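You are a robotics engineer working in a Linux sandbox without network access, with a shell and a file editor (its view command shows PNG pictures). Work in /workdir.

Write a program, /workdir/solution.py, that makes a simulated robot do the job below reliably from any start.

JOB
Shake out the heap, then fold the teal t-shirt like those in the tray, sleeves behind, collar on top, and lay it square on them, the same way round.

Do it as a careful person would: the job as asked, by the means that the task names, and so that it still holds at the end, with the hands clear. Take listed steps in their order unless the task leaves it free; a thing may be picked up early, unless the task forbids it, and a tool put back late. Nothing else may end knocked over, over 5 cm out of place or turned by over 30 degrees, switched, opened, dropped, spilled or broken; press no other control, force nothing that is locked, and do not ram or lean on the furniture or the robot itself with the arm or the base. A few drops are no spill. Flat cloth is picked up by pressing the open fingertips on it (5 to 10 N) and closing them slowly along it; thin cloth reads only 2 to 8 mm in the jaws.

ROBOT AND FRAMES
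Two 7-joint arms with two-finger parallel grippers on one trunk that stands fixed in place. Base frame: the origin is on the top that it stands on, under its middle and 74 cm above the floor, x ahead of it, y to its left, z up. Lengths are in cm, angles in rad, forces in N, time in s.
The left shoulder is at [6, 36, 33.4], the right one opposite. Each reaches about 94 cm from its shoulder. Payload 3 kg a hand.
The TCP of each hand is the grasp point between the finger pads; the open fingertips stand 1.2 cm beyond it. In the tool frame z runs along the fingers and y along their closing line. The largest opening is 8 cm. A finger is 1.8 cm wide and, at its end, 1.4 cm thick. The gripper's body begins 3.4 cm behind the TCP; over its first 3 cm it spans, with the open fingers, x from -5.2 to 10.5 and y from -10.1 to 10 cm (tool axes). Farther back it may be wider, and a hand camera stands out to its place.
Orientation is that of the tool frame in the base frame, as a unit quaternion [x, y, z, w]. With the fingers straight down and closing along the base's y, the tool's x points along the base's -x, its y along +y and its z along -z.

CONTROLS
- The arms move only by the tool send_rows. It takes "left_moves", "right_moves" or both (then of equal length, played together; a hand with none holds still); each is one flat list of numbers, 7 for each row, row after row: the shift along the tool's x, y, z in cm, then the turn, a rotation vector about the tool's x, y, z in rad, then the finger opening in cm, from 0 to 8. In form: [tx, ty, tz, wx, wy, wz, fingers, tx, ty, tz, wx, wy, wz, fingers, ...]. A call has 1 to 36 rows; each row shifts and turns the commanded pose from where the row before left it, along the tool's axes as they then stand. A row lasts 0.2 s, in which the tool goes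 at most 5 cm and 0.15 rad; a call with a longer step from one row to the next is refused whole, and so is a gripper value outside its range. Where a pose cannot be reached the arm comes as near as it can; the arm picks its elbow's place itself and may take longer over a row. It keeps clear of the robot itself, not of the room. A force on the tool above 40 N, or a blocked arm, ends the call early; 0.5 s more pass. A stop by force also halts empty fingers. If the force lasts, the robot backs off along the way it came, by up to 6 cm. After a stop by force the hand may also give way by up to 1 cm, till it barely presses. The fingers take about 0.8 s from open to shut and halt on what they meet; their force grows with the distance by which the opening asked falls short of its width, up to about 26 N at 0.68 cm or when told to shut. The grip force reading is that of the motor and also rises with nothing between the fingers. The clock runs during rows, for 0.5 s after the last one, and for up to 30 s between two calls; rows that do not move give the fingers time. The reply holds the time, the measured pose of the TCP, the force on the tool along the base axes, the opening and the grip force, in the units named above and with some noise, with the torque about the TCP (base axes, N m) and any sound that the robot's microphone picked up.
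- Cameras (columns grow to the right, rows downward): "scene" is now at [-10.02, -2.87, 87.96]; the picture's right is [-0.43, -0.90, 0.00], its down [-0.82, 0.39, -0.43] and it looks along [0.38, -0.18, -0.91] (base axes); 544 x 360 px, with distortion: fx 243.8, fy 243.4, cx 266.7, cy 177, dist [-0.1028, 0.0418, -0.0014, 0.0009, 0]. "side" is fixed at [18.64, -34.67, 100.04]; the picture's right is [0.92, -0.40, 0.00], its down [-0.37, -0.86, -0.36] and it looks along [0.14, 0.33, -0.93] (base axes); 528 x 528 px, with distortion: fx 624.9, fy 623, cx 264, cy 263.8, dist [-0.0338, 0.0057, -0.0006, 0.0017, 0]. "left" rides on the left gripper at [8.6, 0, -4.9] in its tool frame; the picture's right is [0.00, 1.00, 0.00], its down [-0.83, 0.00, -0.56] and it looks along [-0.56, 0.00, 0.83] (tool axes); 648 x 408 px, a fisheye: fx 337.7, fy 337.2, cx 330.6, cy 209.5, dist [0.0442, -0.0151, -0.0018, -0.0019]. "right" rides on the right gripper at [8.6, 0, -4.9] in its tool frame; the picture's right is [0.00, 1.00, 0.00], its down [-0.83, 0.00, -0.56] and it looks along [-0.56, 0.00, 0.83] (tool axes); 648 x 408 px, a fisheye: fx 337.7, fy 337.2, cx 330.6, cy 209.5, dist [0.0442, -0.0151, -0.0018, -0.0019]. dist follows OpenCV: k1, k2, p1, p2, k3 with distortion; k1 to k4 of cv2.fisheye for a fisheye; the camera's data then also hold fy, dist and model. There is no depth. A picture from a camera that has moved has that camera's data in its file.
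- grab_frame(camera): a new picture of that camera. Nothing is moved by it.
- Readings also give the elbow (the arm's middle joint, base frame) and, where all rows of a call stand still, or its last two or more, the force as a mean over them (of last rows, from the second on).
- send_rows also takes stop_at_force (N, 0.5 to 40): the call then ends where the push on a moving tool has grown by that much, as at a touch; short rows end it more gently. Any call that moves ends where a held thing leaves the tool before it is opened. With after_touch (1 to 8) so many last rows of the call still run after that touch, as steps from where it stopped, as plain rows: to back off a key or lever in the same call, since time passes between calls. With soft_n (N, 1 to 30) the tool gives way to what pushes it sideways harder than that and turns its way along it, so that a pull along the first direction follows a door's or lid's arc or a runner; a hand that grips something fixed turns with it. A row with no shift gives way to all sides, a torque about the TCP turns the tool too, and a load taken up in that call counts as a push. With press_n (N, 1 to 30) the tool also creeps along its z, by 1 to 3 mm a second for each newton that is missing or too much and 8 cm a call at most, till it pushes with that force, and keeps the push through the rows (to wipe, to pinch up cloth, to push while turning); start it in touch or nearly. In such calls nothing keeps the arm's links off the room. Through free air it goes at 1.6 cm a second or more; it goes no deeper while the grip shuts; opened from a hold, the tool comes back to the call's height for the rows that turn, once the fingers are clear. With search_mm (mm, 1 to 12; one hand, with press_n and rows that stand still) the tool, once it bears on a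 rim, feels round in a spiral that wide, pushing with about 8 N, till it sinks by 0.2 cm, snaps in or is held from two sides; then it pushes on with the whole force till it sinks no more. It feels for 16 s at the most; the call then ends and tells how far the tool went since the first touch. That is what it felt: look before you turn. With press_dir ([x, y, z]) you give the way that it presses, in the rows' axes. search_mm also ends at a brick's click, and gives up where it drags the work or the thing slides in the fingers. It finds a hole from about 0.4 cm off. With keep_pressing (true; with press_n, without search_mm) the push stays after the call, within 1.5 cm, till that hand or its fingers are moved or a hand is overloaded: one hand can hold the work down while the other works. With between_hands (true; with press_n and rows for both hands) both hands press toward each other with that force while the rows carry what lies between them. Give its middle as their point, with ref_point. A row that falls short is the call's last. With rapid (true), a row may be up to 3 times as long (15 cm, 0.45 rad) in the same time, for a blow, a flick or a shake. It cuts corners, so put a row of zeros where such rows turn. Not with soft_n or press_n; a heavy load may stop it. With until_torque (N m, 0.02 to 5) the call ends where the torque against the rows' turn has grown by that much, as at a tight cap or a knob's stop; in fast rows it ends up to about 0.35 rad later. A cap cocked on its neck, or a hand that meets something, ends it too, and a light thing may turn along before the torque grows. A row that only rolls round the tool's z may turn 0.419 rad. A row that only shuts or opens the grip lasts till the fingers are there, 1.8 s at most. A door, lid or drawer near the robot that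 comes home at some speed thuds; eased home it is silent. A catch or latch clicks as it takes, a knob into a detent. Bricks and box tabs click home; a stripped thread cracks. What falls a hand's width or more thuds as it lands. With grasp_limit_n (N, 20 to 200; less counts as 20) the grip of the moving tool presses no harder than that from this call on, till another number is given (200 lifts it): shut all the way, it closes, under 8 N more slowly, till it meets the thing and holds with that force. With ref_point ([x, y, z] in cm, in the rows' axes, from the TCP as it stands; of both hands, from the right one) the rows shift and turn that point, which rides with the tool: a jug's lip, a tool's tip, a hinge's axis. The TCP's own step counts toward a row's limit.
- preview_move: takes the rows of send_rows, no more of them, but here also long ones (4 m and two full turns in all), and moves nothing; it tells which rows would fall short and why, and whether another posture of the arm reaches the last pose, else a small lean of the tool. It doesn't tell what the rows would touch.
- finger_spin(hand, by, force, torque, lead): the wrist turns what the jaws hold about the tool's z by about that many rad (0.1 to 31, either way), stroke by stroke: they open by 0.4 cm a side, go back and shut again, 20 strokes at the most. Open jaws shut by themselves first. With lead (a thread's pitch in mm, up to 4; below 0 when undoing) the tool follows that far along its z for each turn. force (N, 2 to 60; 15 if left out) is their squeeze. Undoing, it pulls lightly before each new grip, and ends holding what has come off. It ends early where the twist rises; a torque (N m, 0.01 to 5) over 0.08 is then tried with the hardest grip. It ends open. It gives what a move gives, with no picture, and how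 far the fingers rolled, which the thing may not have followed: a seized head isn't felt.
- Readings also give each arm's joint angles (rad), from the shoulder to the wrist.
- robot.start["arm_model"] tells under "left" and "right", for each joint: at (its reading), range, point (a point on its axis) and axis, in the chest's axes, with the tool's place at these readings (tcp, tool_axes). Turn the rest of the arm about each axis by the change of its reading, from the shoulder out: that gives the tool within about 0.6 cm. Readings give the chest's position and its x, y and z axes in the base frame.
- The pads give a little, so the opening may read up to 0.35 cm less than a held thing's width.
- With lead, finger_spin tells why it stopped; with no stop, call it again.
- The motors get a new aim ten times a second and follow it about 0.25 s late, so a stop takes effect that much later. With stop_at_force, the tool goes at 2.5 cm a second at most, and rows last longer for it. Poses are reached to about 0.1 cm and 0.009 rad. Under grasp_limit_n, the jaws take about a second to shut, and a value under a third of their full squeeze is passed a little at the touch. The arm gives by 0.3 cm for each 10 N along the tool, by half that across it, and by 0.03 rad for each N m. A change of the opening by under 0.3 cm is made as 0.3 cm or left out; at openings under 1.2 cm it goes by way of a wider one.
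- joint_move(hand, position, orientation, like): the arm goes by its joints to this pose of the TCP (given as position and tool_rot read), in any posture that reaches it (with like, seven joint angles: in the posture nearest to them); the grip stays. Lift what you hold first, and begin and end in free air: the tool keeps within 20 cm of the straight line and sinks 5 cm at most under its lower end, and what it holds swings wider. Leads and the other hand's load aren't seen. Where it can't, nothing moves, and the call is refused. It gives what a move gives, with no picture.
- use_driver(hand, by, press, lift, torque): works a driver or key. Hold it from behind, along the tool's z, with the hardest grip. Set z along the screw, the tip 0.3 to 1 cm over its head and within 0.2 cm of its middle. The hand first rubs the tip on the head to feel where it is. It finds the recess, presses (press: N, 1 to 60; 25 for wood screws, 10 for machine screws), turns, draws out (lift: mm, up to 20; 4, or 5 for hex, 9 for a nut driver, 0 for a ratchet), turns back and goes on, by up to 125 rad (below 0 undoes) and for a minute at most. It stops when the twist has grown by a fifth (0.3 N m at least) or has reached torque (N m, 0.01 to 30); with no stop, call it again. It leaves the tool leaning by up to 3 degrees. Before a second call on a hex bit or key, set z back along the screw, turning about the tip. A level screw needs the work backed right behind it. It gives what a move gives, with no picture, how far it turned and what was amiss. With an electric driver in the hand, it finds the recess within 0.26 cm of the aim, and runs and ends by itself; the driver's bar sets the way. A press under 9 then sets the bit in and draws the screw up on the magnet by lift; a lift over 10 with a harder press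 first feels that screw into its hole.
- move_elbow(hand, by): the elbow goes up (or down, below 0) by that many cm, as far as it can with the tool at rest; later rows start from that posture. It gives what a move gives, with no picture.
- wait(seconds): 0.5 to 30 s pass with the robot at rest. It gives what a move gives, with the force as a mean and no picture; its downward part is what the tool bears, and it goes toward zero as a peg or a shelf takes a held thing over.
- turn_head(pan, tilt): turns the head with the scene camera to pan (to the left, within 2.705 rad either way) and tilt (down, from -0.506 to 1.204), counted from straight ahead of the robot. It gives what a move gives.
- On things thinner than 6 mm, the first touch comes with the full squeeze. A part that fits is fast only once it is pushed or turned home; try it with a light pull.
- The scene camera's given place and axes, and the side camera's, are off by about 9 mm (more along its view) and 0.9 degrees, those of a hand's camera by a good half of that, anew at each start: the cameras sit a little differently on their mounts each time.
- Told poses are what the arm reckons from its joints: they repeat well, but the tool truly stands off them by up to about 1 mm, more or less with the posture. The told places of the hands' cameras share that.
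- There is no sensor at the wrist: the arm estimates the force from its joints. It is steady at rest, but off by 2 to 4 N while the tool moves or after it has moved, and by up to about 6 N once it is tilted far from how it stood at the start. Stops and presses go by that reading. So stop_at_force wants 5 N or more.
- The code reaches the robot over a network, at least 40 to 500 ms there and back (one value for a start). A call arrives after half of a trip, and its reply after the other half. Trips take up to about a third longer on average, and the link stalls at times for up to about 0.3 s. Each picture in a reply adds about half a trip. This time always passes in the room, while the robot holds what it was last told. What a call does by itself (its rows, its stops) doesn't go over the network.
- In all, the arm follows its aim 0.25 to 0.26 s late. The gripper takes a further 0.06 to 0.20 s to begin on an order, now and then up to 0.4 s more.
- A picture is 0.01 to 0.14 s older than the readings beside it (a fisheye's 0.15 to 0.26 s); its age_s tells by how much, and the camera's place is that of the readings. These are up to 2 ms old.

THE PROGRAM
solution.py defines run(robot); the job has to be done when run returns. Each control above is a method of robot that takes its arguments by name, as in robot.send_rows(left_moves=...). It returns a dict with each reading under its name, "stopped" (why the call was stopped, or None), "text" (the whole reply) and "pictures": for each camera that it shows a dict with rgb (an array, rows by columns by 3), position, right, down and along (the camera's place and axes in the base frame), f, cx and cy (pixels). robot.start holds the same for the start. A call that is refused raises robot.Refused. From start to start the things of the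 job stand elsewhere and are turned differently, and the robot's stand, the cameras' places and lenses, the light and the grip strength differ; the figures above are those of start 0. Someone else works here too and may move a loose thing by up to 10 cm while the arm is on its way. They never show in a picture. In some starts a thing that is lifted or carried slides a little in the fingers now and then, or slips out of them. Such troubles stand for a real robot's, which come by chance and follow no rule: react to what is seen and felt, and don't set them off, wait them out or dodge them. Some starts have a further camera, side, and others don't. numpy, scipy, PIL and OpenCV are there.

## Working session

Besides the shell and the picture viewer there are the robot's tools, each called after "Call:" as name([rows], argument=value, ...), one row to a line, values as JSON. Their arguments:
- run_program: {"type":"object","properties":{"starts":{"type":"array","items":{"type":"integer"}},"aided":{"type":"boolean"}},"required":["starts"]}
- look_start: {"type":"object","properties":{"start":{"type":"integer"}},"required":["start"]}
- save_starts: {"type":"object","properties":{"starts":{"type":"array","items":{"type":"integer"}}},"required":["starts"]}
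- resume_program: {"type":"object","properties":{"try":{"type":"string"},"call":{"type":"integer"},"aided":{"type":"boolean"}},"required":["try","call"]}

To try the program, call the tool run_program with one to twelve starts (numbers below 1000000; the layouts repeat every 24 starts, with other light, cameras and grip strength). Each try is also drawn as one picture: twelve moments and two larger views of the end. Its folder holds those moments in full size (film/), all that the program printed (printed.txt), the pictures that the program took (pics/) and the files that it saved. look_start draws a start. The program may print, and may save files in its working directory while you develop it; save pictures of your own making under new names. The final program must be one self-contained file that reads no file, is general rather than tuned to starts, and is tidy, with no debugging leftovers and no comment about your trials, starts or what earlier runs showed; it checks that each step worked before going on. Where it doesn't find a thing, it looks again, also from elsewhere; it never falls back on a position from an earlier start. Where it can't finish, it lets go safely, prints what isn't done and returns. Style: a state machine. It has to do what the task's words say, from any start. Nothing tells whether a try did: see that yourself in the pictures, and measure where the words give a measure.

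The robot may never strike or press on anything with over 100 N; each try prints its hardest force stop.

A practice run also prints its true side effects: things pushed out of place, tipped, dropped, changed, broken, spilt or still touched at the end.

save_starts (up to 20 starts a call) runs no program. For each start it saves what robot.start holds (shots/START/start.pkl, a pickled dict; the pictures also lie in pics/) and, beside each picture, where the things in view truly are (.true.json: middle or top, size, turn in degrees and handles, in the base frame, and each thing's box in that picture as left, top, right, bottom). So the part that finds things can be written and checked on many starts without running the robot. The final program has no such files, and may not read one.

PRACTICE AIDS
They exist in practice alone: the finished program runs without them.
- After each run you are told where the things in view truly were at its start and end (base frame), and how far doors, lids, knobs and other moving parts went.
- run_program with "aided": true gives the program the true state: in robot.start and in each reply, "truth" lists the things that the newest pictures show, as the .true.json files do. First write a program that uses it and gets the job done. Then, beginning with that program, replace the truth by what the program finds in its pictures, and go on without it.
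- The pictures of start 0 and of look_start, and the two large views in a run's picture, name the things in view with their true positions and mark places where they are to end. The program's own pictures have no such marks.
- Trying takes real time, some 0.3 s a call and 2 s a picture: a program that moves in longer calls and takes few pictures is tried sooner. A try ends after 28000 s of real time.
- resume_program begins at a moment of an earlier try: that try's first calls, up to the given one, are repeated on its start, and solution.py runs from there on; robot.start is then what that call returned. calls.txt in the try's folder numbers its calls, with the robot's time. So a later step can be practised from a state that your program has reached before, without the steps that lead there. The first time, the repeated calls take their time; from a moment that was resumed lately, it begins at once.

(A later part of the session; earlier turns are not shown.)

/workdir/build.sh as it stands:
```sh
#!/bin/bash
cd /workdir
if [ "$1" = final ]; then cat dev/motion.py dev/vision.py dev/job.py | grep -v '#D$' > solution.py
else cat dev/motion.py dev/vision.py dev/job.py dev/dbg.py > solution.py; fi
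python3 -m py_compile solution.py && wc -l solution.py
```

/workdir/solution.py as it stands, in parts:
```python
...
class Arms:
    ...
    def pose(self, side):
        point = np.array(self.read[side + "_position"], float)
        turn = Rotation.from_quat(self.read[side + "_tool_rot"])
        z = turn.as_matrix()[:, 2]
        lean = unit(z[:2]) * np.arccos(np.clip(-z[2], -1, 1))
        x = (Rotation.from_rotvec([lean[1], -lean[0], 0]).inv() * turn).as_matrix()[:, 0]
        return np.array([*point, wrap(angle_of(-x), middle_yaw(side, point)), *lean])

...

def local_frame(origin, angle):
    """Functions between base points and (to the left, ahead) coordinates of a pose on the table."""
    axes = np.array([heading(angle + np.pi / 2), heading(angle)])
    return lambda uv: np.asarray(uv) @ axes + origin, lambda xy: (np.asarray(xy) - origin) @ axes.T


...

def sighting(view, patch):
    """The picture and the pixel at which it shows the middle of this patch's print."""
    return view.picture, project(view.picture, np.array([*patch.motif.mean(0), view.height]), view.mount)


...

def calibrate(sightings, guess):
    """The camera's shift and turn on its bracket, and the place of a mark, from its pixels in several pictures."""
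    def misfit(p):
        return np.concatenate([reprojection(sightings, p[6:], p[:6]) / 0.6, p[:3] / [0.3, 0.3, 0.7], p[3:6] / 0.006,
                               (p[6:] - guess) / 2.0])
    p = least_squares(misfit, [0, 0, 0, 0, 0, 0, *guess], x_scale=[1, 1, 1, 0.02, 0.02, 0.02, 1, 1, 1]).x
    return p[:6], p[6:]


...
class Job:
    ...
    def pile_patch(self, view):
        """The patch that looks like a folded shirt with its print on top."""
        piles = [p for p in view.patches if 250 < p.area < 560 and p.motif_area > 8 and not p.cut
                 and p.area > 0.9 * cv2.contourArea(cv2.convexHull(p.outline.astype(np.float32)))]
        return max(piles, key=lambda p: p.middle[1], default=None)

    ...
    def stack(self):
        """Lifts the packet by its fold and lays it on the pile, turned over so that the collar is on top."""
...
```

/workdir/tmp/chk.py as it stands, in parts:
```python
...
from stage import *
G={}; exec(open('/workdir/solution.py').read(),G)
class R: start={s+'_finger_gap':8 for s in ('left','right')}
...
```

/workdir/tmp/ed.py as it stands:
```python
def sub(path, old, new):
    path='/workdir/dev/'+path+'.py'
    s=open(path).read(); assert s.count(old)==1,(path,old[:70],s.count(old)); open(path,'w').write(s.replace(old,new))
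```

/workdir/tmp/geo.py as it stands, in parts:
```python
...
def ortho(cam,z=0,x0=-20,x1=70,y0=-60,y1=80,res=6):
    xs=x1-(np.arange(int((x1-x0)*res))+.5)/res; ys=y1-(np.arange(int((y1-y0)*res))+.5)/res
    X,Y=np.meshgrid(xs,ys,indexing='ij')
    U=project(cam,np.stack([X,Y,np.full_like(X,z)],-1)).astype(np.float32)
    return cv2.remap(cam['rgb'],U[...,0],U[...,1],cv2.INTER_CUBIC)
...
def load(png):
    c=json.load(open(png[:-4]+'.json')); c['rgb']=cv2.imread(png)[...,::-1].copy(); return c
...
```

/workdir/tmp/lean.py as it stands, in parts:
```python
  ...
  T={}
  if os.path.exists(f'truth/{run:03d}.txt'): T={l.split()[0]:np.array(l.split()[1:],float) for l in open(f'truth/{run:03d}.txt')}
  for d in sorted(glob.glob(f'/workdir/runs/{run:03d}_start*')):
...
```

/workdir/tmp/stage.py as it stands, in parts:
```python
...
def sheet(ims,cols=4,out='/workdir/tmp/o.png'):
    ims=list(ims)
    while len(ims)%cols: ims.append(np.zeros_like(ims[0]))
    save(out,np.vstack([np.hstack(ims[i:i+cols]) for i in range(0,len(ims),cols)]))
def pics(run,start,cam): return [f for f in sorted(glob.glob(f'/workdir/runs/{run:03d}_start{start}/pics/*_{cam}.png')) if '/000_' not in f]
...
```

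View /workdir/tmp/o.png

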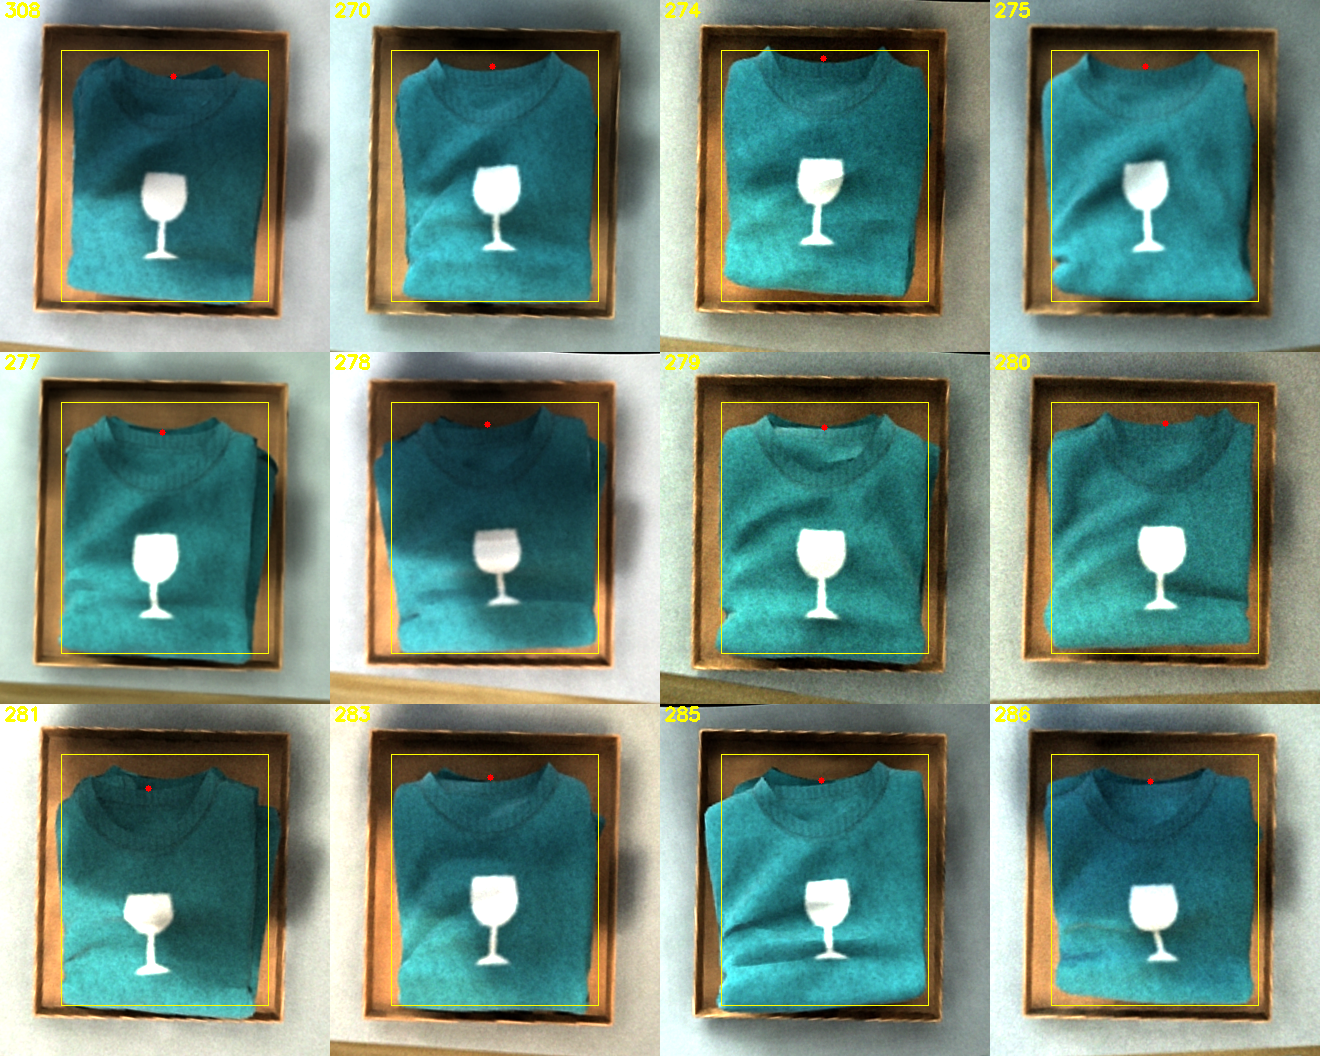

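```bash
cd /workdir/tmp; cat > top3.py <<'E'
import sys
from stage import *
G={}; exec(open('/workdir/solution.py').read(),G)
ims=[]
for arg in sys.argv[1:]:
    run,s=arg.split(':'); run=int(run)
    v=[np.array(l.split()[1:],float) for l in open(f'truth/{run:03d}.txt') if l.split()[0]==s][0]
    mid=v[:2]; pa=np.radians(v[2]-90); tb,tl=G['local_frame'](mid,pa)
    C=[load(f) for f in pics(run,s,'left')]; S=[]
    for c in C[:8]:
        V=G['TopView'](c,4.0,np.zeros(6)); p=G['Job'].pile_patch(None,V)
        if p is not None and np.linalg.norm(p.middle-mid)<5: S.append(G['sighting'](V,p)); pr=p.motif.mean(0)
        if len(S)==6: break
    mount,mark=G['calibrate'](S,np.array([*pr,4.0]))
    near=lambda h:[k for k in C if abs(k['position'][2]-h)<.5 and np.linalg.norm(np.array(k['position'][:2])-mid)<8][-1]
    for cam,z,name in ((near(38),3.6,'before'),(near(42),5.8,'after')):
        k=15; U,W=np.meshgrid(np.arange(-14,14,1/k),np.arange(-14,14,1/k))
        px=G['project'](cam,np.dstack([tb(np.stack([U,W],-1)),np.full_like(U,z)]),mount).astype(np.float32)
        im=cv2.remap(cam['rgb'],px[...,0],px[...,1],cv2.INTER_CUBIC).astype(np.float32); im=np.clip((im/np.median(im[...,1]))**1.3*140,0,255).astype(np.uint8)
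        for u in range(-13,14):
            cv2.line(im,(int((14+u)*k),0),(int((14+u)*k),14 if u%5 else 26),(255,255,0),1)
        cv2.putText(im,s+' '+name,(4,410),0,.6,(255,255,0),2); ims.append(im)
sheet(ims[0::2]+ims[1::2],len(ims)//2)
E
python3 top3.py 64:277 64:281 64:285
```

```text
(no output)
```

View /workdir/tmp/o.png

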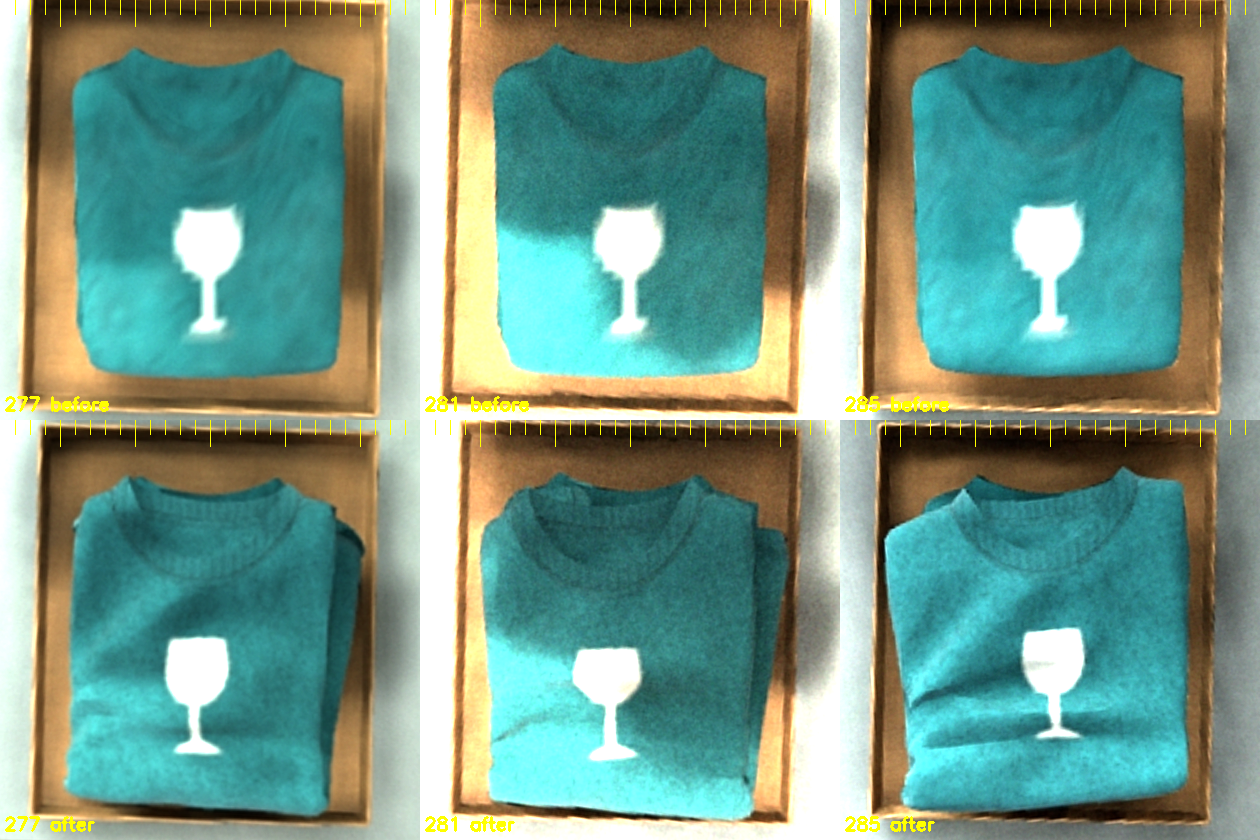

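```bash
cd /workdir/tmp; python3 - <<'E'
from stage import *
ims=[]
for run,s in [(64,'277'),(64,'281'),(60,'276'),(60,'271'),(64,'270'),(64,'283'),(64,'285'),(64,'278')]:
    P=pics(run,s,'left'); C=[load(f) for f in P]
    a=[c for c in C if abs(c['position'][2]-56)<.3 and c['position'][1]<10]; b=[c for c in C if abs(c['position'][2]-38)<.3 and c['position'][1]<10]
    y=b[-1]['position'][1]; o=[]
    for c in (a[-1],b[-1]):
        im=ortho(c,1.5,19,69,y-12.5,y+12.5,9.6).astype(np.float32); t=im[...,1]>1.2*im[...,0]
        o.append(np.clip((im/np.median(im[t][:,1]))**1.8*135,0,255).astype(np.uint8))
    o=np.hstack(o); cv2.putText(o,s,(4,16),0,.55,(255,255,0),2); ims.append(o)
sheet(ims,4)
E
```

```text
(no output)
```

View /workdir/tmp/o.png

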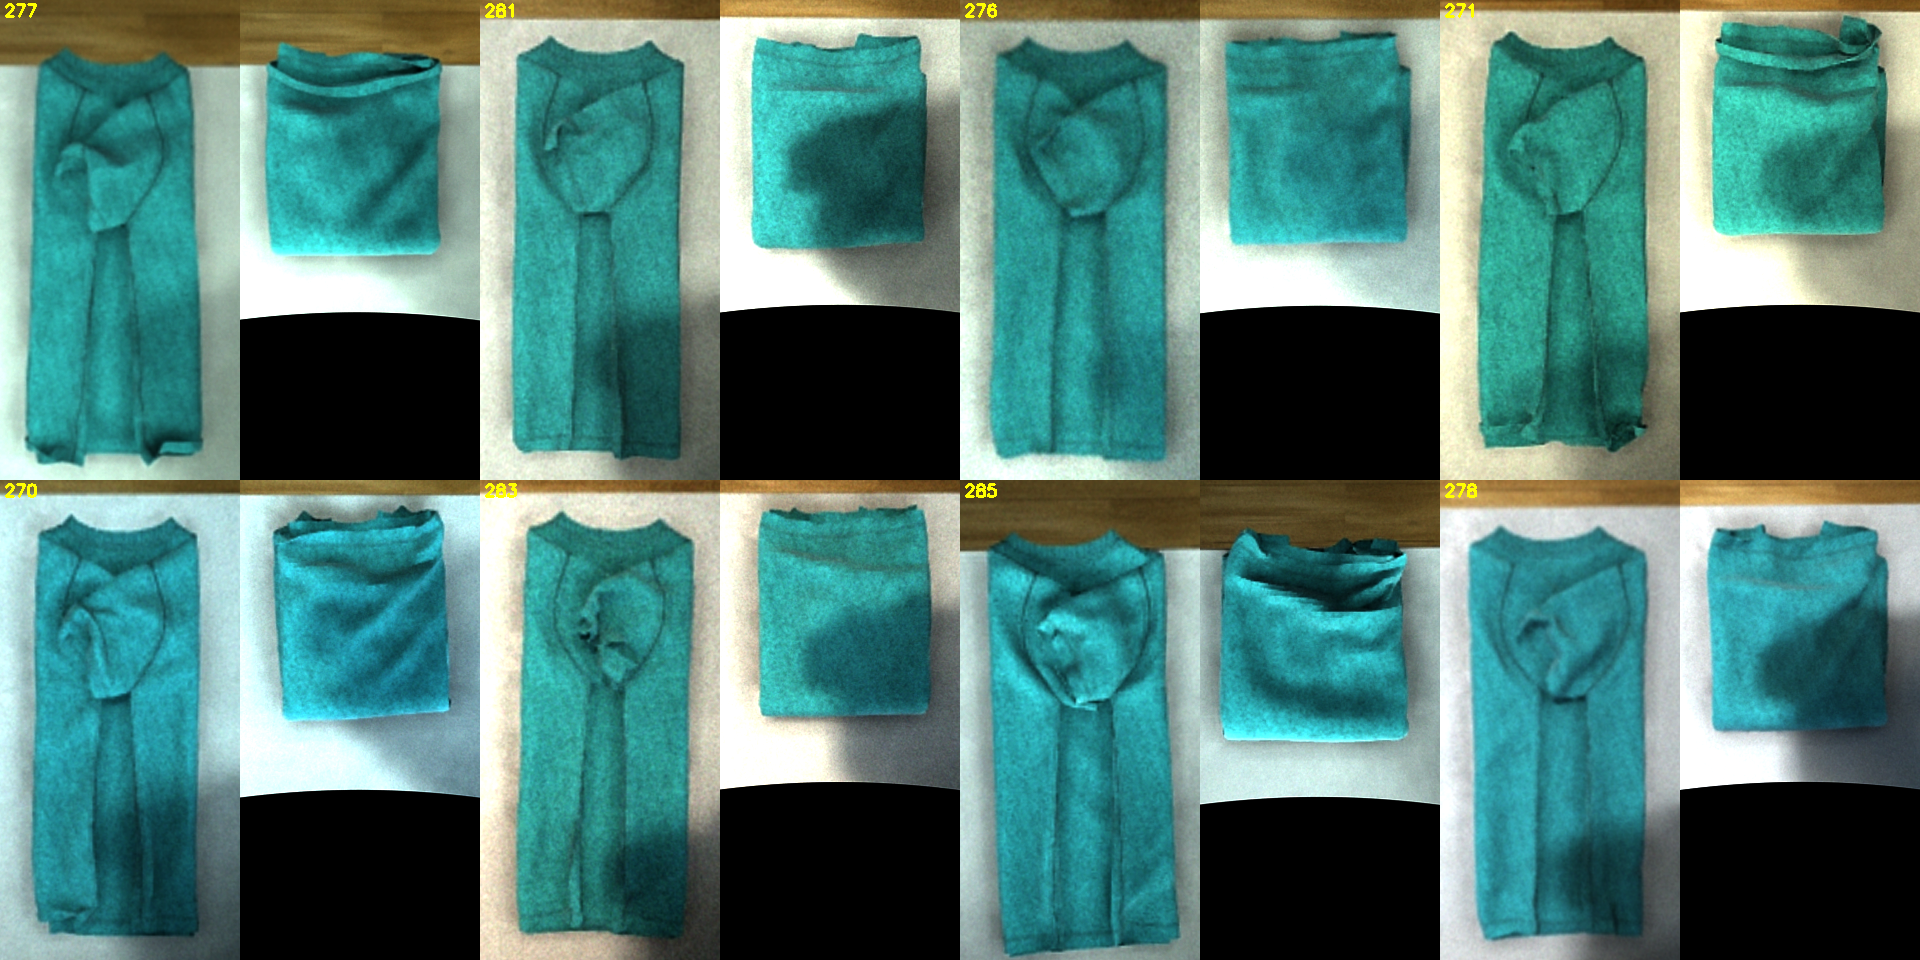

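```bash
cd /workdir/tmp; python3 - <<'E'
from stage import *
import glob
G={}; exec(open('/workdir/solution.py').read(),G)
out=[]
for run in (60,64):
  for d in sorted(glob.glob(f'/workdir/runs/{run:03d}_start*')):
    s=d.split('start')[1]; C=[load(f) for f in pics(run,s,'left')]
    a=[c for c in C if abs(c['position'][2]-56)<.3 and c['position'][1]<10][-1]
    V=G['TopView'](a,0.4,np.zeros(6)); p=min(V.patches,key=lambda p:p.middle[1])
    m,ang,w,l=G['box_of'](p,0.0); u,v=G['local_frame'](m,ang)[1](p.outline).T; v=v-v.min()
    e=lambda lo,hi:(np.median(u[(v>lo)&(v<hi)&(u>0)]),np.median(u[(v>lo)&(v<hi)&(u<0)]))
    h,mid,sh=e(2,7),e(19,24),e(32,37)
    r=[h[0]-h[1],mid[0]-mid[1],sh[0]-sh[1],h[0]-sh[0],sh[1]-h[1]]; out.append(r)
    print(run,s,'hem %.1f mid %.1f shoulders %.1f  hem out L %.1f R %.1f'%tuple(r))
print(np.round(np.mean(out,0),2),np.round(np.std(out,0),2))
E
```

```text
60 264 hem 16.5 mid 16.8 shoulders 17.0  hem out L -0.5 R 0.0
60 265 hem 17.0 mid 17.0 shoulders 17.4  hem out L -0.2 R -0.2
60 266 hem 18.2 mid 18.9 shoulders 19.8  hem out L -0.7 R -0.9
60 267 hem 18.4 mid 18.0 shoulders 17.4  hem out L 0.6 R 0.5
60 268 hem 17.6 mid 16.7 shoulders 16.4  hem out L 0.5 R 0.8
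60 269 hem 16.8 mid 17.4 shoulders 17.7  hem out L -0.4 R -0.5
60 271 hem 17.1 mid 17.4 shoulders 17.0  hem out L 0.0 R 0.0
60 272 hem 18.0 mid 17.5 shoulders 17.0  hem out L 0.4 R 0.6
60 273 hem 18.6 mid 18.9 shoulders 18.6  hem out L -0.0 R 0.0
60 276 hem 18.4 mid 18.0 shoulders 18.1  hem out L 0.2 R 0.1
60 282 hem 18.2 mid 18.2 shoulders 18.4  hem out L -0.2 R -0.0
60 284 hem 17.5 mid 17.6 shoulders 16.4  hem out L 0.6 R 0.4
64 270 hem 17.0 mid 17.2 shoulders 17.4  hem out L -0.3 R -0.1
64 274 hem 17.8 mid 17.7 shoulders 18.0  hem out L -0.1 R -0.1
64 275 hem 17.2 mid 17.3 shoulders 17.2  hem out L -0.0 R 0.0
64 277 hem 18.4 mid 17.4 shoulders 16.8  hem out L 0.8 R 0.8
64 278 hem 17.6 mid 17.8 shoulders 18.7  hem out L -0.5 R -0.6
64 279 hem 18.2 mid 18.0 shoulders 17.9  hem out L 0.1 R 0.2
64 280 hem 17.6 mid 18.3 shoulders 18.4  hem out L -0.6 R -0.2
64 281 hem 17.6 mid 17.2 shoulders 17.3  hem out L 0.1 R 0.2
64 283 hem 18.0 mid 17.7 shoulders 17.8  hem out L 0.1 R 0.1
64 285 hem 18.6 mid 18.6 shoulders 18.7  hem out L -0.1 R 0.0
64 286 hem 17.5 mid 17.4 shoulders 17.5  hem out L -0.1 R 0.1
64 308 hem 17.5 mid 16.8 shoulders 16.0  hem out L 0.6 R 0.9
[1.772e+01 1.766e+01 1.762e+01 1.000e-02 9.000e-02] [0.58 0.61 0.85 0.41 0.42]
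```

```bash
cd /workdir; cp dev/job.py old/job_064.py; cd tmp; python3 - <<'E'
from ed import sub
sub('job','(1.9, 4.0) if hand == far else (1.2, 2.8)','(1.9, 4.0) if hand == far else (0.4, 2.8)')
sub('job','landing = np.array([-0.35, end])','landing = np.array([-0.75, end])')
sub('job','''        """Folds one side with its sleeve onto the back, along a crease this far from the middle line."""''','''        """Folds one side with its sleeve onto the back, along a crease this far from the middle line.
        The hem goes in a little farther, so that it will lie hidden under the shoulders."""''')
E
cd ..; ./build.sh final; diff old/final_064.py solution.py; awk 'length>120' solution.py | wc -l; cp solution.py old/final_065.py
```

```text
1132 solution.py
951c951,952
<         """Folds one side with its sleeve onto the back, along a crease this far from the middle line."""
---
>         """Folds one side with its sleeve onto the back, along a crease this far from the middle line.
>         The hem goes in a little farther, so that it will lie hidden under the shoulders."""
961c962
<             flap, (short, landing) = u - crease, (1.9, 4.0) if hand == far else (1.2, 2.8)
---
>             flap, (short, landing) = u - crease, (1.9, 4.0) if hand == far else (0.4, 2.8)
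1014c1015
<         landing = np.array([-0.35, end])
---
>         landing = np.array([-0.75, end])
0
```

Call:
run_program(starts=[288,291,301,305,300,295,287,332,306,292,302,297])

```text
start 288: the program ran to its end; ended at 329 s after 162 calls; force stops 3, the hardest at 40 N; side effects: none; picture: runs/065_start288/film.png
truly, at the start (base frame, cm): teal t-shirt middle [24.9, -18.8, 3.2], its own corners (two of the hem, then the upper outer ends) [[32.8, -19.4, 0.1], [25.5, -19.2, 0.1], [21.3, -8.3, 0.1], [29.2, -27.2, 0.1]], the middle of its top edge [16.9, -15.4, 0.5], 21% lying open
truly, at the end (base frame, cm): teal t-shirt middle [42.3, 39.1, 6.0], its own corners (two of the hem, then the upper outer ends) [[30.9, 38.5, 5.4], [33.2, 44.8, 5.5], [38.2, 35.1, 6.1], [41.0, 44.7, 5.8]], the middle of its top edge [31.5, 40.7, 5.6], 26% lying open; folded teal t-shirt middle [40.9, 39.8, 3.5], turned 77.0 degrees; folded teal t-shirt middle [39.9, 39.9, 1.4], turned 75.0 degrees; t-shirt tray middle [40.3, 39.4, 1.2], turned 76.0 degrees

start 291: the program ran to its end; ended at 342 s after 160 calls; force stops 2, the hardest at 40 N; side effects: none; picture: runs/065_start291/film.png
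truly, at the start (base frame, cm): teal t-shirt middle [23.1, -18.0, 3.2], its own corners (two of the hem, then the upper outer ends) [[31.0, -18.6, 0.1], [23.7, -18.4, 0.1], [19.6, -7.5, 0.1], [27.4, -26.4, 0.1]], the middle of its top edge [15.1, -14.6, 0.5], 20% lying open
truly, at the end (base frame, cm): teal t-shirt middle [43.9, 37.9, 5.8], its own corners (two of the hem, then the upper outer ends) [[31.9, 36.5, 5.7], [33.7, 43.6, 5.6], [41.0, 33.0, 6.4], [43.6, 43.1, 5.4]], the middle of its top edge [33.5, 40.6, 5.9], 26% lying open; folded teal t-shirt middle [42.5, 38.6, 3.5], turned 77.0 degrees; folded teal t-shirt middle [41.5, 38.7, 1.4], turned 75.0 degrees; t-shirt tray middle [41.8, 38.3, 1.2], turned 76.0 degrees

start 301: the program ran to its end; ended at 299 s after 159 calls; force stops 0; side effects: none; picture: runs/065_start301/film.png
truly, at the start (base frame, cm): teal t-shirt middle [31.6, -21.0, 3.2], its own corners (two of the hem, then the upper outer ends) [[39.0, -17.9, 0.1], [32.4, -21.1, 0.1], [23.7, -13.3, 0.1], [39.4, -26.4, 0.1]], the middle of its top edge [23.0, -21.6, 0.5], 21% lying open
truly, at the end (base frame, cm): teal t-shirt middle [47.9, 40.0, 5.9], its own corners (two of the hem, then the upper outer ends) [[35.9, 33.1, 5.8], [36.6, 44.2, 5.3], [47.1, 34.9, 6.7], [45.7, 44.0, 5.4]], the middle of its top edge [37.9, 39.3, 5.8], 27% lying open; folded teal t-shirt middle [45.7, 40.0, 3.5], turned 93.0 degrees; folded teal t-shirt middle [44.6, 39.4, 1.4], turned 90.0 degrees; t-shirt tray middle [45.2, 39.5, 1.2], turned 92.0 degrees

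start 305: the program ran to its end; ended at 340 s after 159 calls; force stops 0; side effects: none; picture: runs/065_start305/film.png
truly, at the start (base frame, cm): teal t-shirt middle [35.2, -27.6, 3.2], its own corners (two of the hem, then the upper outer ends) [[42.9, -25.7, 0.1], [35.9, -27.8, 0.1], [28.5, -18.8, 0.1], [42.0, -34.1, 0.1]], the middle of its top edge [26.5, -26.9, 0.5], 21% lying open
truly, at the end (base frame, cm): teal t-shirt middle [48.5, 35.5, 5.9], its own corners (two of the hem, then the upper outer ends) [[40.2, 26.8, 5.3], [35.8, 39.1, 5.4], [49.6, 32.0, 7.0], [45.2, 38.8, 5.4]], the middle of its top edge [37.7, 34.5, 5.4], 27% lying open; folded teal t-shirt middle [46.8, 35.9, 3.5], turned 98.0 degrees; folded teal t-shirt middle [45.6, 34.9, 1.4], turned 96.0 degrees; t-shirt tray middle [46.3, 35.4, 1.2], turned 97.0 degrees

start 300: the program ran to its end; ended at 300 s after 164 calls; force stops 0; side effects: none; picture: runs/065_start300/film.png
truly, at the start (base frame, cm): teal t-shirt middle [23.7, -21.4, 3.2], its own corners (two of the hem, then the upper outer ends) [[31.4, -19.3, 0.1], [24.4, -21.6, 0.1], [16.9, -12.7, 0.1], [30.6, -27.8, 0.1]], the middle of its top edge [15.0, -20.8, 0.5], 21% lying open
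truly, at the end (base frame, cm): teal t-shirt middle [50.2, 41.6, 5.9], its own corners (two of the hem, then the upper outer ends) [[39.9, 34.6, 5.5], [37.9, 43.8, 5.4], [50.7, 37.1, 6.3], [47.9, 45.6, 5.4]], the middle of its top edge [40.4, 38.1, 5.7], 25% lying open; folded teal t-shirt middle [47.8, 41.5, 3.5], turned 102.0 degrees; folded teal t-shirt middle [46.8, 40.3, 1.4], turned 99.0 degrees; t-shirt tray middle [47.4, 41.0, 1.2], turned 100.0 degrees

start 295: the program ran to its end; ended at 308 s after 164 calls; force stops 0; side effects: none; picture: runs/065_start295/film.png
truly, at the start (base frame, cm): teal t-shirt middle [30.0, -22.2, 3.2], its own corners (two of the hem, then the upper outer ends) [[37.7, -24.0, 0.1], [30.5, -22.7, 0.1], [28.0, -11.4, 0.1], [33.1, -31.1, 0.1]], the middle of its top edge [22.5, -17.6, 0.5], 21% lying open
truly, at the end (base frame, cm): teal t-shirt middle [48.7, 34.4, 6.0], its own corners (two of the hem, then the upper outer ends) [[40.6, 26.4, 5.5], [36.2, 34.6, 5.3], [48.1, 30.4, 6.6], [45.2, 37.6, 5.5]], the middle of its top edge [38.6, 30.4, 5.5], 26% lying open; folded teal t-shirt middle [47.2, 33.8, 3.5], turned 109.0 degrees; folded teal t-shirt middle [46.3, 32.8, 1.4], turned 106.0 degrees; t-shirt tray middle [46.8, 33.2, 1.2], turned 107.0 degrees

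start 287: the program ran to its end; ended at 338 s after 162 calls; force stops 3, the hardest at 40 N; side effects: none; picture: runs/065_start287/film.png
truly, at the start (base frame, cm): teal t-shirt middle [30.9, -22.4, 3.2], its own corners (two of the hem, then the upper outer ends) [[38.7, -24.3, 0.1], [31.5, -22.9, 0.1], [29.1, -11.5, 0.1], [33.9, -31.4, 0.1]], the middle of its top edge [23.6, -17.8, 0.5], 21% lying open
truly, at the end (base frame, cm): teal t-shirt middle [43.6, 40.3, 6.0], its own corners (two of the hem, then the upper outer ends) [[35.2, 31.7, 5.8], [32.0, 42.0, 5.3], [41.7, 35.2, 6.5], [39.5, 43.0, 6.0]], the middle of its top edge [32.9, 38.2, 5.0], 27% lying open; folded teal t-shirt middle [42.8, 40.2, 3.5], turned 104.0 degrees; folded teal t-shirt middle [41.8, 38.9, 1.4], turned 102.0 degrees; t-shirt tray middle [42.4, 39.6, 1.2], turned 103.0 degrees

start 332: the program ran to its end; ended at 335 s after 178 calls; force stops 0; side effects: none; picture: runs/065_start332/film.png
truly, at the start (base frame, cm): teal t-shirt middle [24.4, -27.0, 3.2], its own corners (two of the hem, then the upper outer ends) [[31.9, -29.8, 0.1], [24.9, -27.6, 0.1], [23.9, -16.0, 0.1], [26.3, -36.3, 0.1]], the middle of its top edge [17.7, -21.5, 0.5], 20% lying open
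truly, at the end (base frame, cm): teal t-shirt middle [39.7, 40.5, 5.9], its own corners (two of the hem, then the upper outer ends) [[29.6, 33.7, 5.4], [28.1, 44.9, 5.2], [40.0, 34.8, 6.9], [37.6, 46.5, 5.4]], the middle of its top edge [28.6, 40.0, 5.2], 26% lying open; folded teal t-shirt middle [38.5, 40.7, 3.5], turned 96.0 degrees; folded teal t-shirt middle [37.3, 39.9, 1.4], turned 93.0 degrees; t-shirt tray middle [38.1, 40.2, 1.2], turned 94.0 degrees

start 306: the program ran to its end; ended at 325 s after 165 calls; force stops 0; side effects: none; picture: runs/065_start306/film.png
truly, at the start (base frame, cm): teal t-shirt middle [23.6, -25.2, 3.2], its own corners (two of the hem, then the upper outer ends) [[31.0, -28.0, 0.1], [24.0, -25.8, 0.1], [23.0, -14.2, 0.1], [25.5, -34.5, 0.1]], the middle of its top edge [16.8, -19.8, 0.5], 21% lying open
truly, at the end (base frame, cm): teal t-shirt middle [50.4, 39.6, 6.0], its own corners (two of the hem, then the upper outer ends) [[42.1, 32.2, 5.0], [41.5, 43.0, 5.0], [49.4, 36.3, 6.5], [48.5, 41.7, 5.2]], the middle of its top edge [38.7, 38.7, 4.7], 28% lying open; folded teal t-shirt middle [49.0, 39.5, 3.5], turned 99.0 degrees; folded teal t-shirt middle [47.9, 38.4, 1.4], turned 96.0 degrees; t-shirt tray middle [48.6, 39.0, 1.2], turned 98.0 degrees

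start 292: the program ran to its end; ended at 296 s after 164 calls; force stops 0; side effects: none; picture: runs/065_start292/film.png
truly, at the start (base frame, cm): teal t-shirt middle [35.5, -21.8, 3.2], its own corners (two of the hem, then the upper outer ends) [[43.4, -21.2, 0.1], [36.2, -22.2, 0.1], [30.3, -12.1, 0.1], [41.2, -29.4, 0.1]], the middle of its top edge [27.1, -19.8, 0.5], 20% lying open
truly, at the end (base frame, cm): teal t-shirt middle [51.2, 40.9, 5.9], its own corners (two of the hem, then the upper outer ends) [[40.3, 34.1, 4.9], [40.2, 46.7, 5.7], [49.8, 36.9, 7.4], [48.1, 45.3, 5.4]], the middle of its top edge [40.7, 40.9, 5.0], 27% lying open; folded teal t-shirt middle [50.2, 41.4, 3.5], turned 91.0 degrees; folded teal t-shirt middle [49.2, 41.0, 1.4], turned 88.0 degrees; t-shirt tray middle [49.7, 40.9, 1.2], turned 90.0 degrees

start 302: the program ran to its end; ended at 333 s after 164 calls; force stops 0; side effects: none; picture: runs/065_start302/film.png
truly, at the start (base frame, cm): teal t-shirt middle [32.4, -32.2, 3.2], its own corners (two of the hem, then the upper outer ends) [[40.0, -29.8, 0.1], [33.2, -32.4, 0.1], [25.3, -23.8, 0.1], [39.6, -38.3, 0.1]], the middle of its top edge [23.7, -32.0, 0.5], 21% lying open
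truly, at the end (base frame, cm): teal t-shirt middle [52.3, 33.6, 6.1], its own corners (two of the hem, then the upper outer ends) [[44.2, 24.8, 5.0], [44.2, 35.7, 5.3], [50.8, 29.7, 7.7], [50.9, 37.3, 5.7]], the middle of its top edge [41.0, 32.5, 4.7], 26% lying open; folded teal t-shirt middle [51.1, 33.9, 3.5], turned 96.0 degrees; folded teal t-shirt middle [49.9, 33.0, 1.4], turned 94.0 degrees; t-shirt tray middle [50.6, 33.4, 1.2], turned 95.0 degrees

start 297: the program ran to its end; ended at 309 s after 159 calls; force stops 0; side effects: none; picture: runs/065_start297/film.png
truly, at the start (base frame, cm): teal t-shirt middle [29.6, -26.5, 3.2], its own corners (two of the hem, then the upper outer ends) [[37.4, -27.3, 0.1], [30.2, -26.9, 0.1], [26.3, -15.9, 0.1], [33.7, -35.0, 0.1]], the middle of its top edge [21.6, -22.8, 0.5], 20% lying open
truly, at the end (base frame, cm): teal t-shirt middle [42.9, 39.1, 5.9], its own corners (two of the hem, then the upper outer ends) [[34.6, 33.4, 5.4], [31.9, 39.9, 5.0], [41.1, 33.7, 6.0], [39.3, 43.8, 5.5]], the middle of its top edge [31.8, 37.1, 4.8], 27% lying open; folded teal t-shirt middle [41.3, 39.0, 3.5], turned 100.0 degrees; folded teal t-shirt middle [40.2, 37.8, 1.4], turned 98.0 degrees; t-shirt tray middle [40.8, 38.5, 1.2], turned 99.0 degrees
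```

```bash
cd /workdir/tmp; cat > truth/065.txt <<'E'
288 40.9 39.8 77 42.3 39.1 31.5 40.7 30.9 38.5 33.2 44.8
291 42.5 38.6 77 43.9 37.9 33.5 40.6 31.9 36.5 33.7 43.6
301 45.7 40.0 93 47.9 40.0 37.9 39.3 35.9 33.1 36.6 44.2
305 46.8 35.9 98 48.5 35.5 37.7 34.5 40.2 26.8 35.8 39.1
300 47.8 41.5 102 50.2 41.6 40.4 38.1 39.9 34.6 37.9 43.8
295 47.2 33.8 109 48.7 34.4 38.6 30.4 40.6 26.4 36.2 34.6
287 42.8 40.2 104 43.6 40.3 32.9 38.2 35.2 31.7 32.0 42.0
332 38.5 40.7 96 39.7 40.5 28.6 40.0 29.6 33.7 28.1 44.9
306 49.0 39.5 99 50.4 39.6 38.7 38.7 42.1 32.2 41.5 43.0
292 50.2 41.4 91 51.2 40.9 40.7 40.9 40.3 34.1 40.2 46.7
302 51.1 33.9 96 52.3 33.6 41.0 32.5 44.2 24.8 44.2 35.7
297 41.3 39.0 100 42.9 39.1 31.8 37.1 34.6 33.4 31.9 39.9
E
python3 top2.py 065; for d in ../runs/065_start*; do echo -n "$(wc -c < $d/printed.txt) "; done; cmp ../solution.py ../runs/065_start297/solution.py && echo same
```

```text
288 centre [-0.4, 1.5] neck [-1.2, -9.4] hems [-3.5, -9.5] [3.1, -8.6] outline [ -9.9 -10.6] [ 8.5 11.7] pile top 3.9
291 centre [-0.4, 1.5] neck [-0.1, -9.2] hems [-4.4, -9.9] [2.9, -9.7] outline [ -9.7 -10.2] [ 8.6 11.5] pile top 3.8
301 centre [-0.1, 2.2] neck [-0.3, -7.8] hems [-6.4, -10.1] [4.7, -8.9] outline [ -9.8 -10.4] [10.1 12.1] pile top 3.8
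305 centre [-0.6, 1.6] neck [-0.1, -9.2] hems [-8.1, -7.8] [4.7, -10.4] outline [-10.4 -10.4] [ 8.5 11.5] pile top 3.8
300 centre [-0.4, 2.4] neck [-1.8, -7.9] hems [-5.1, -9.2] [4.3, -9.2] outline [-9.9 -9.8] [ 8.8 12. ] pile top 3.9
295 centre [0.1, 1.6] neck [-0.4, -9.2] hems [-4.8, -8.6] [4.3, -10.1] outline [ -9.6 -10.7] [ 9.2 11.6] pile top 4.0
287 centre [-0.1, 0.8] neck [0.5, -10.1] hems [-6.4, -9.4] [4.4, -10.0] outline [ -9.9 -11.2] [ 9.5 10.8] pile top 4.0
332 centre [-0.3, 1.2] neck [0.3, -9.9] hems [-6.0, -9.6] [5.3, -9.9] outline [ -9.5 -10.8] [ 9.1 10.7] pile top 3.9
306 centre [-0.1, 1.4] neck [0.8, -10.3] hems [-6.1, -8.0] [4.6, -6.9] outline [-10.1 -10.9] [ 9.5 11.3] pile top 4.0
292 centre [-0.5, 1.0] neck [-0.3, -9.5] hems [-7.1, -10.0] [5.5, -9.9] outline [-10.5 -10.7] [ 9.3 10.8] pile top 3.7
302 centre [-0.4, 1.2] neck [-0.3, -10.2] hems [-8.3, -7.8] [2.5, -6.7] outline [-10.1 -11.4] [ 8.7 11.3] pile top 4.0
297 centre [-0.2, 1.6] neck [-0.2, -9.7] hems [-4.4, -7.6] [2.5, -9.1] outline [ -9.5 -11. ] [ 8.7 11.8] pile top 3.9
0 0 0 0 0 0 0 0 0 0 0 0 same
```

View /workdir/tmp/o.png

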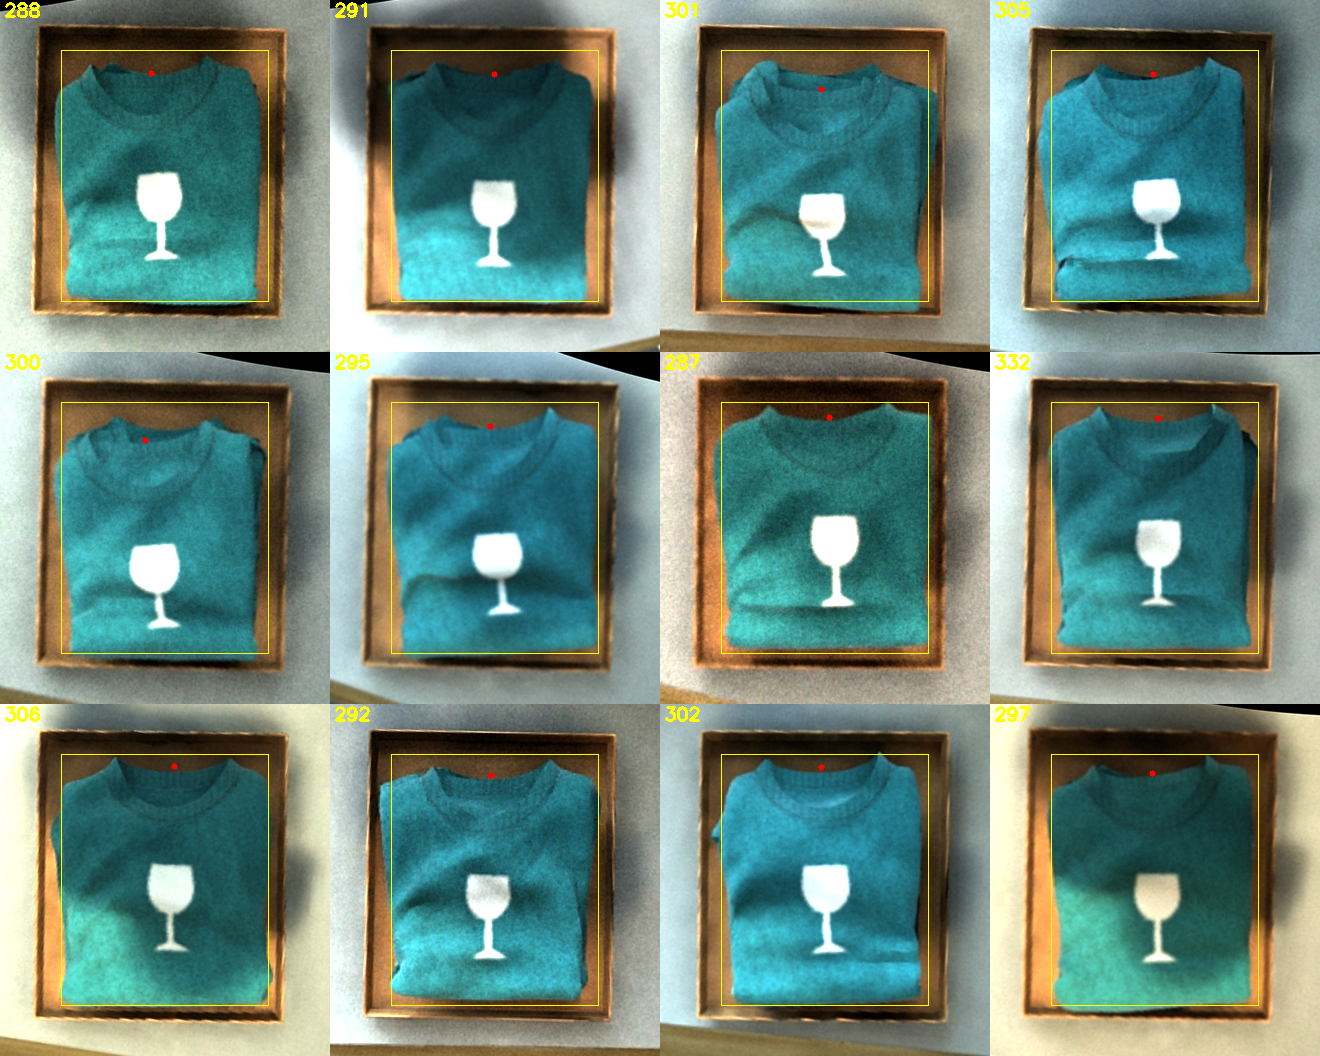

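```bash
cd /workdir/tmp; python3 top3.py 65:301 65:300 65:305; cd ..; python3 -m py_compile solution.py; grep -nE "#D|truth|imwrite|open\(|\.save\(" solution.py; grep -n "print(" solution.py; cmp solution.py old/final_065.py && echo final
```

```text
1131:        print(f"Not done: the shirt does not lie folded on the pile ({job.trouble or 'it would not lie flat'}).")
final
```

View /workdir/tmp/o.png

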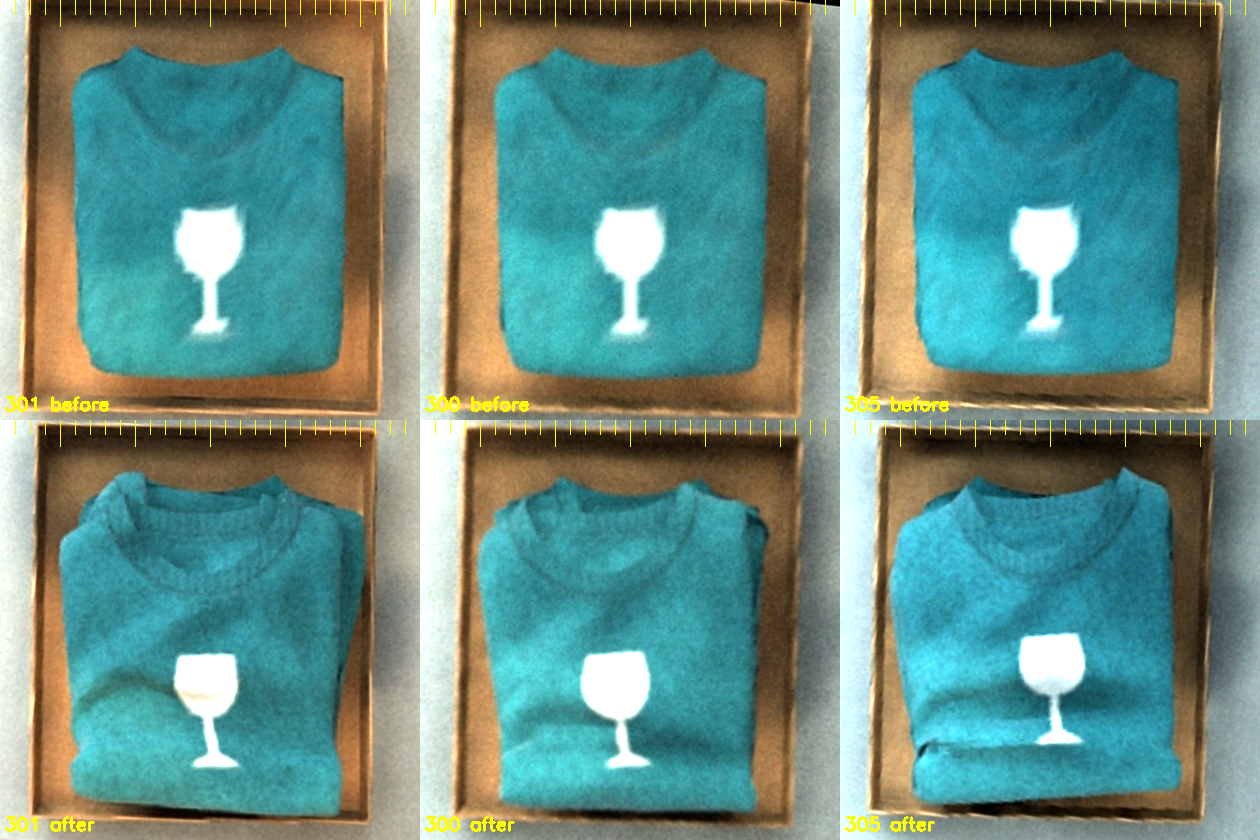

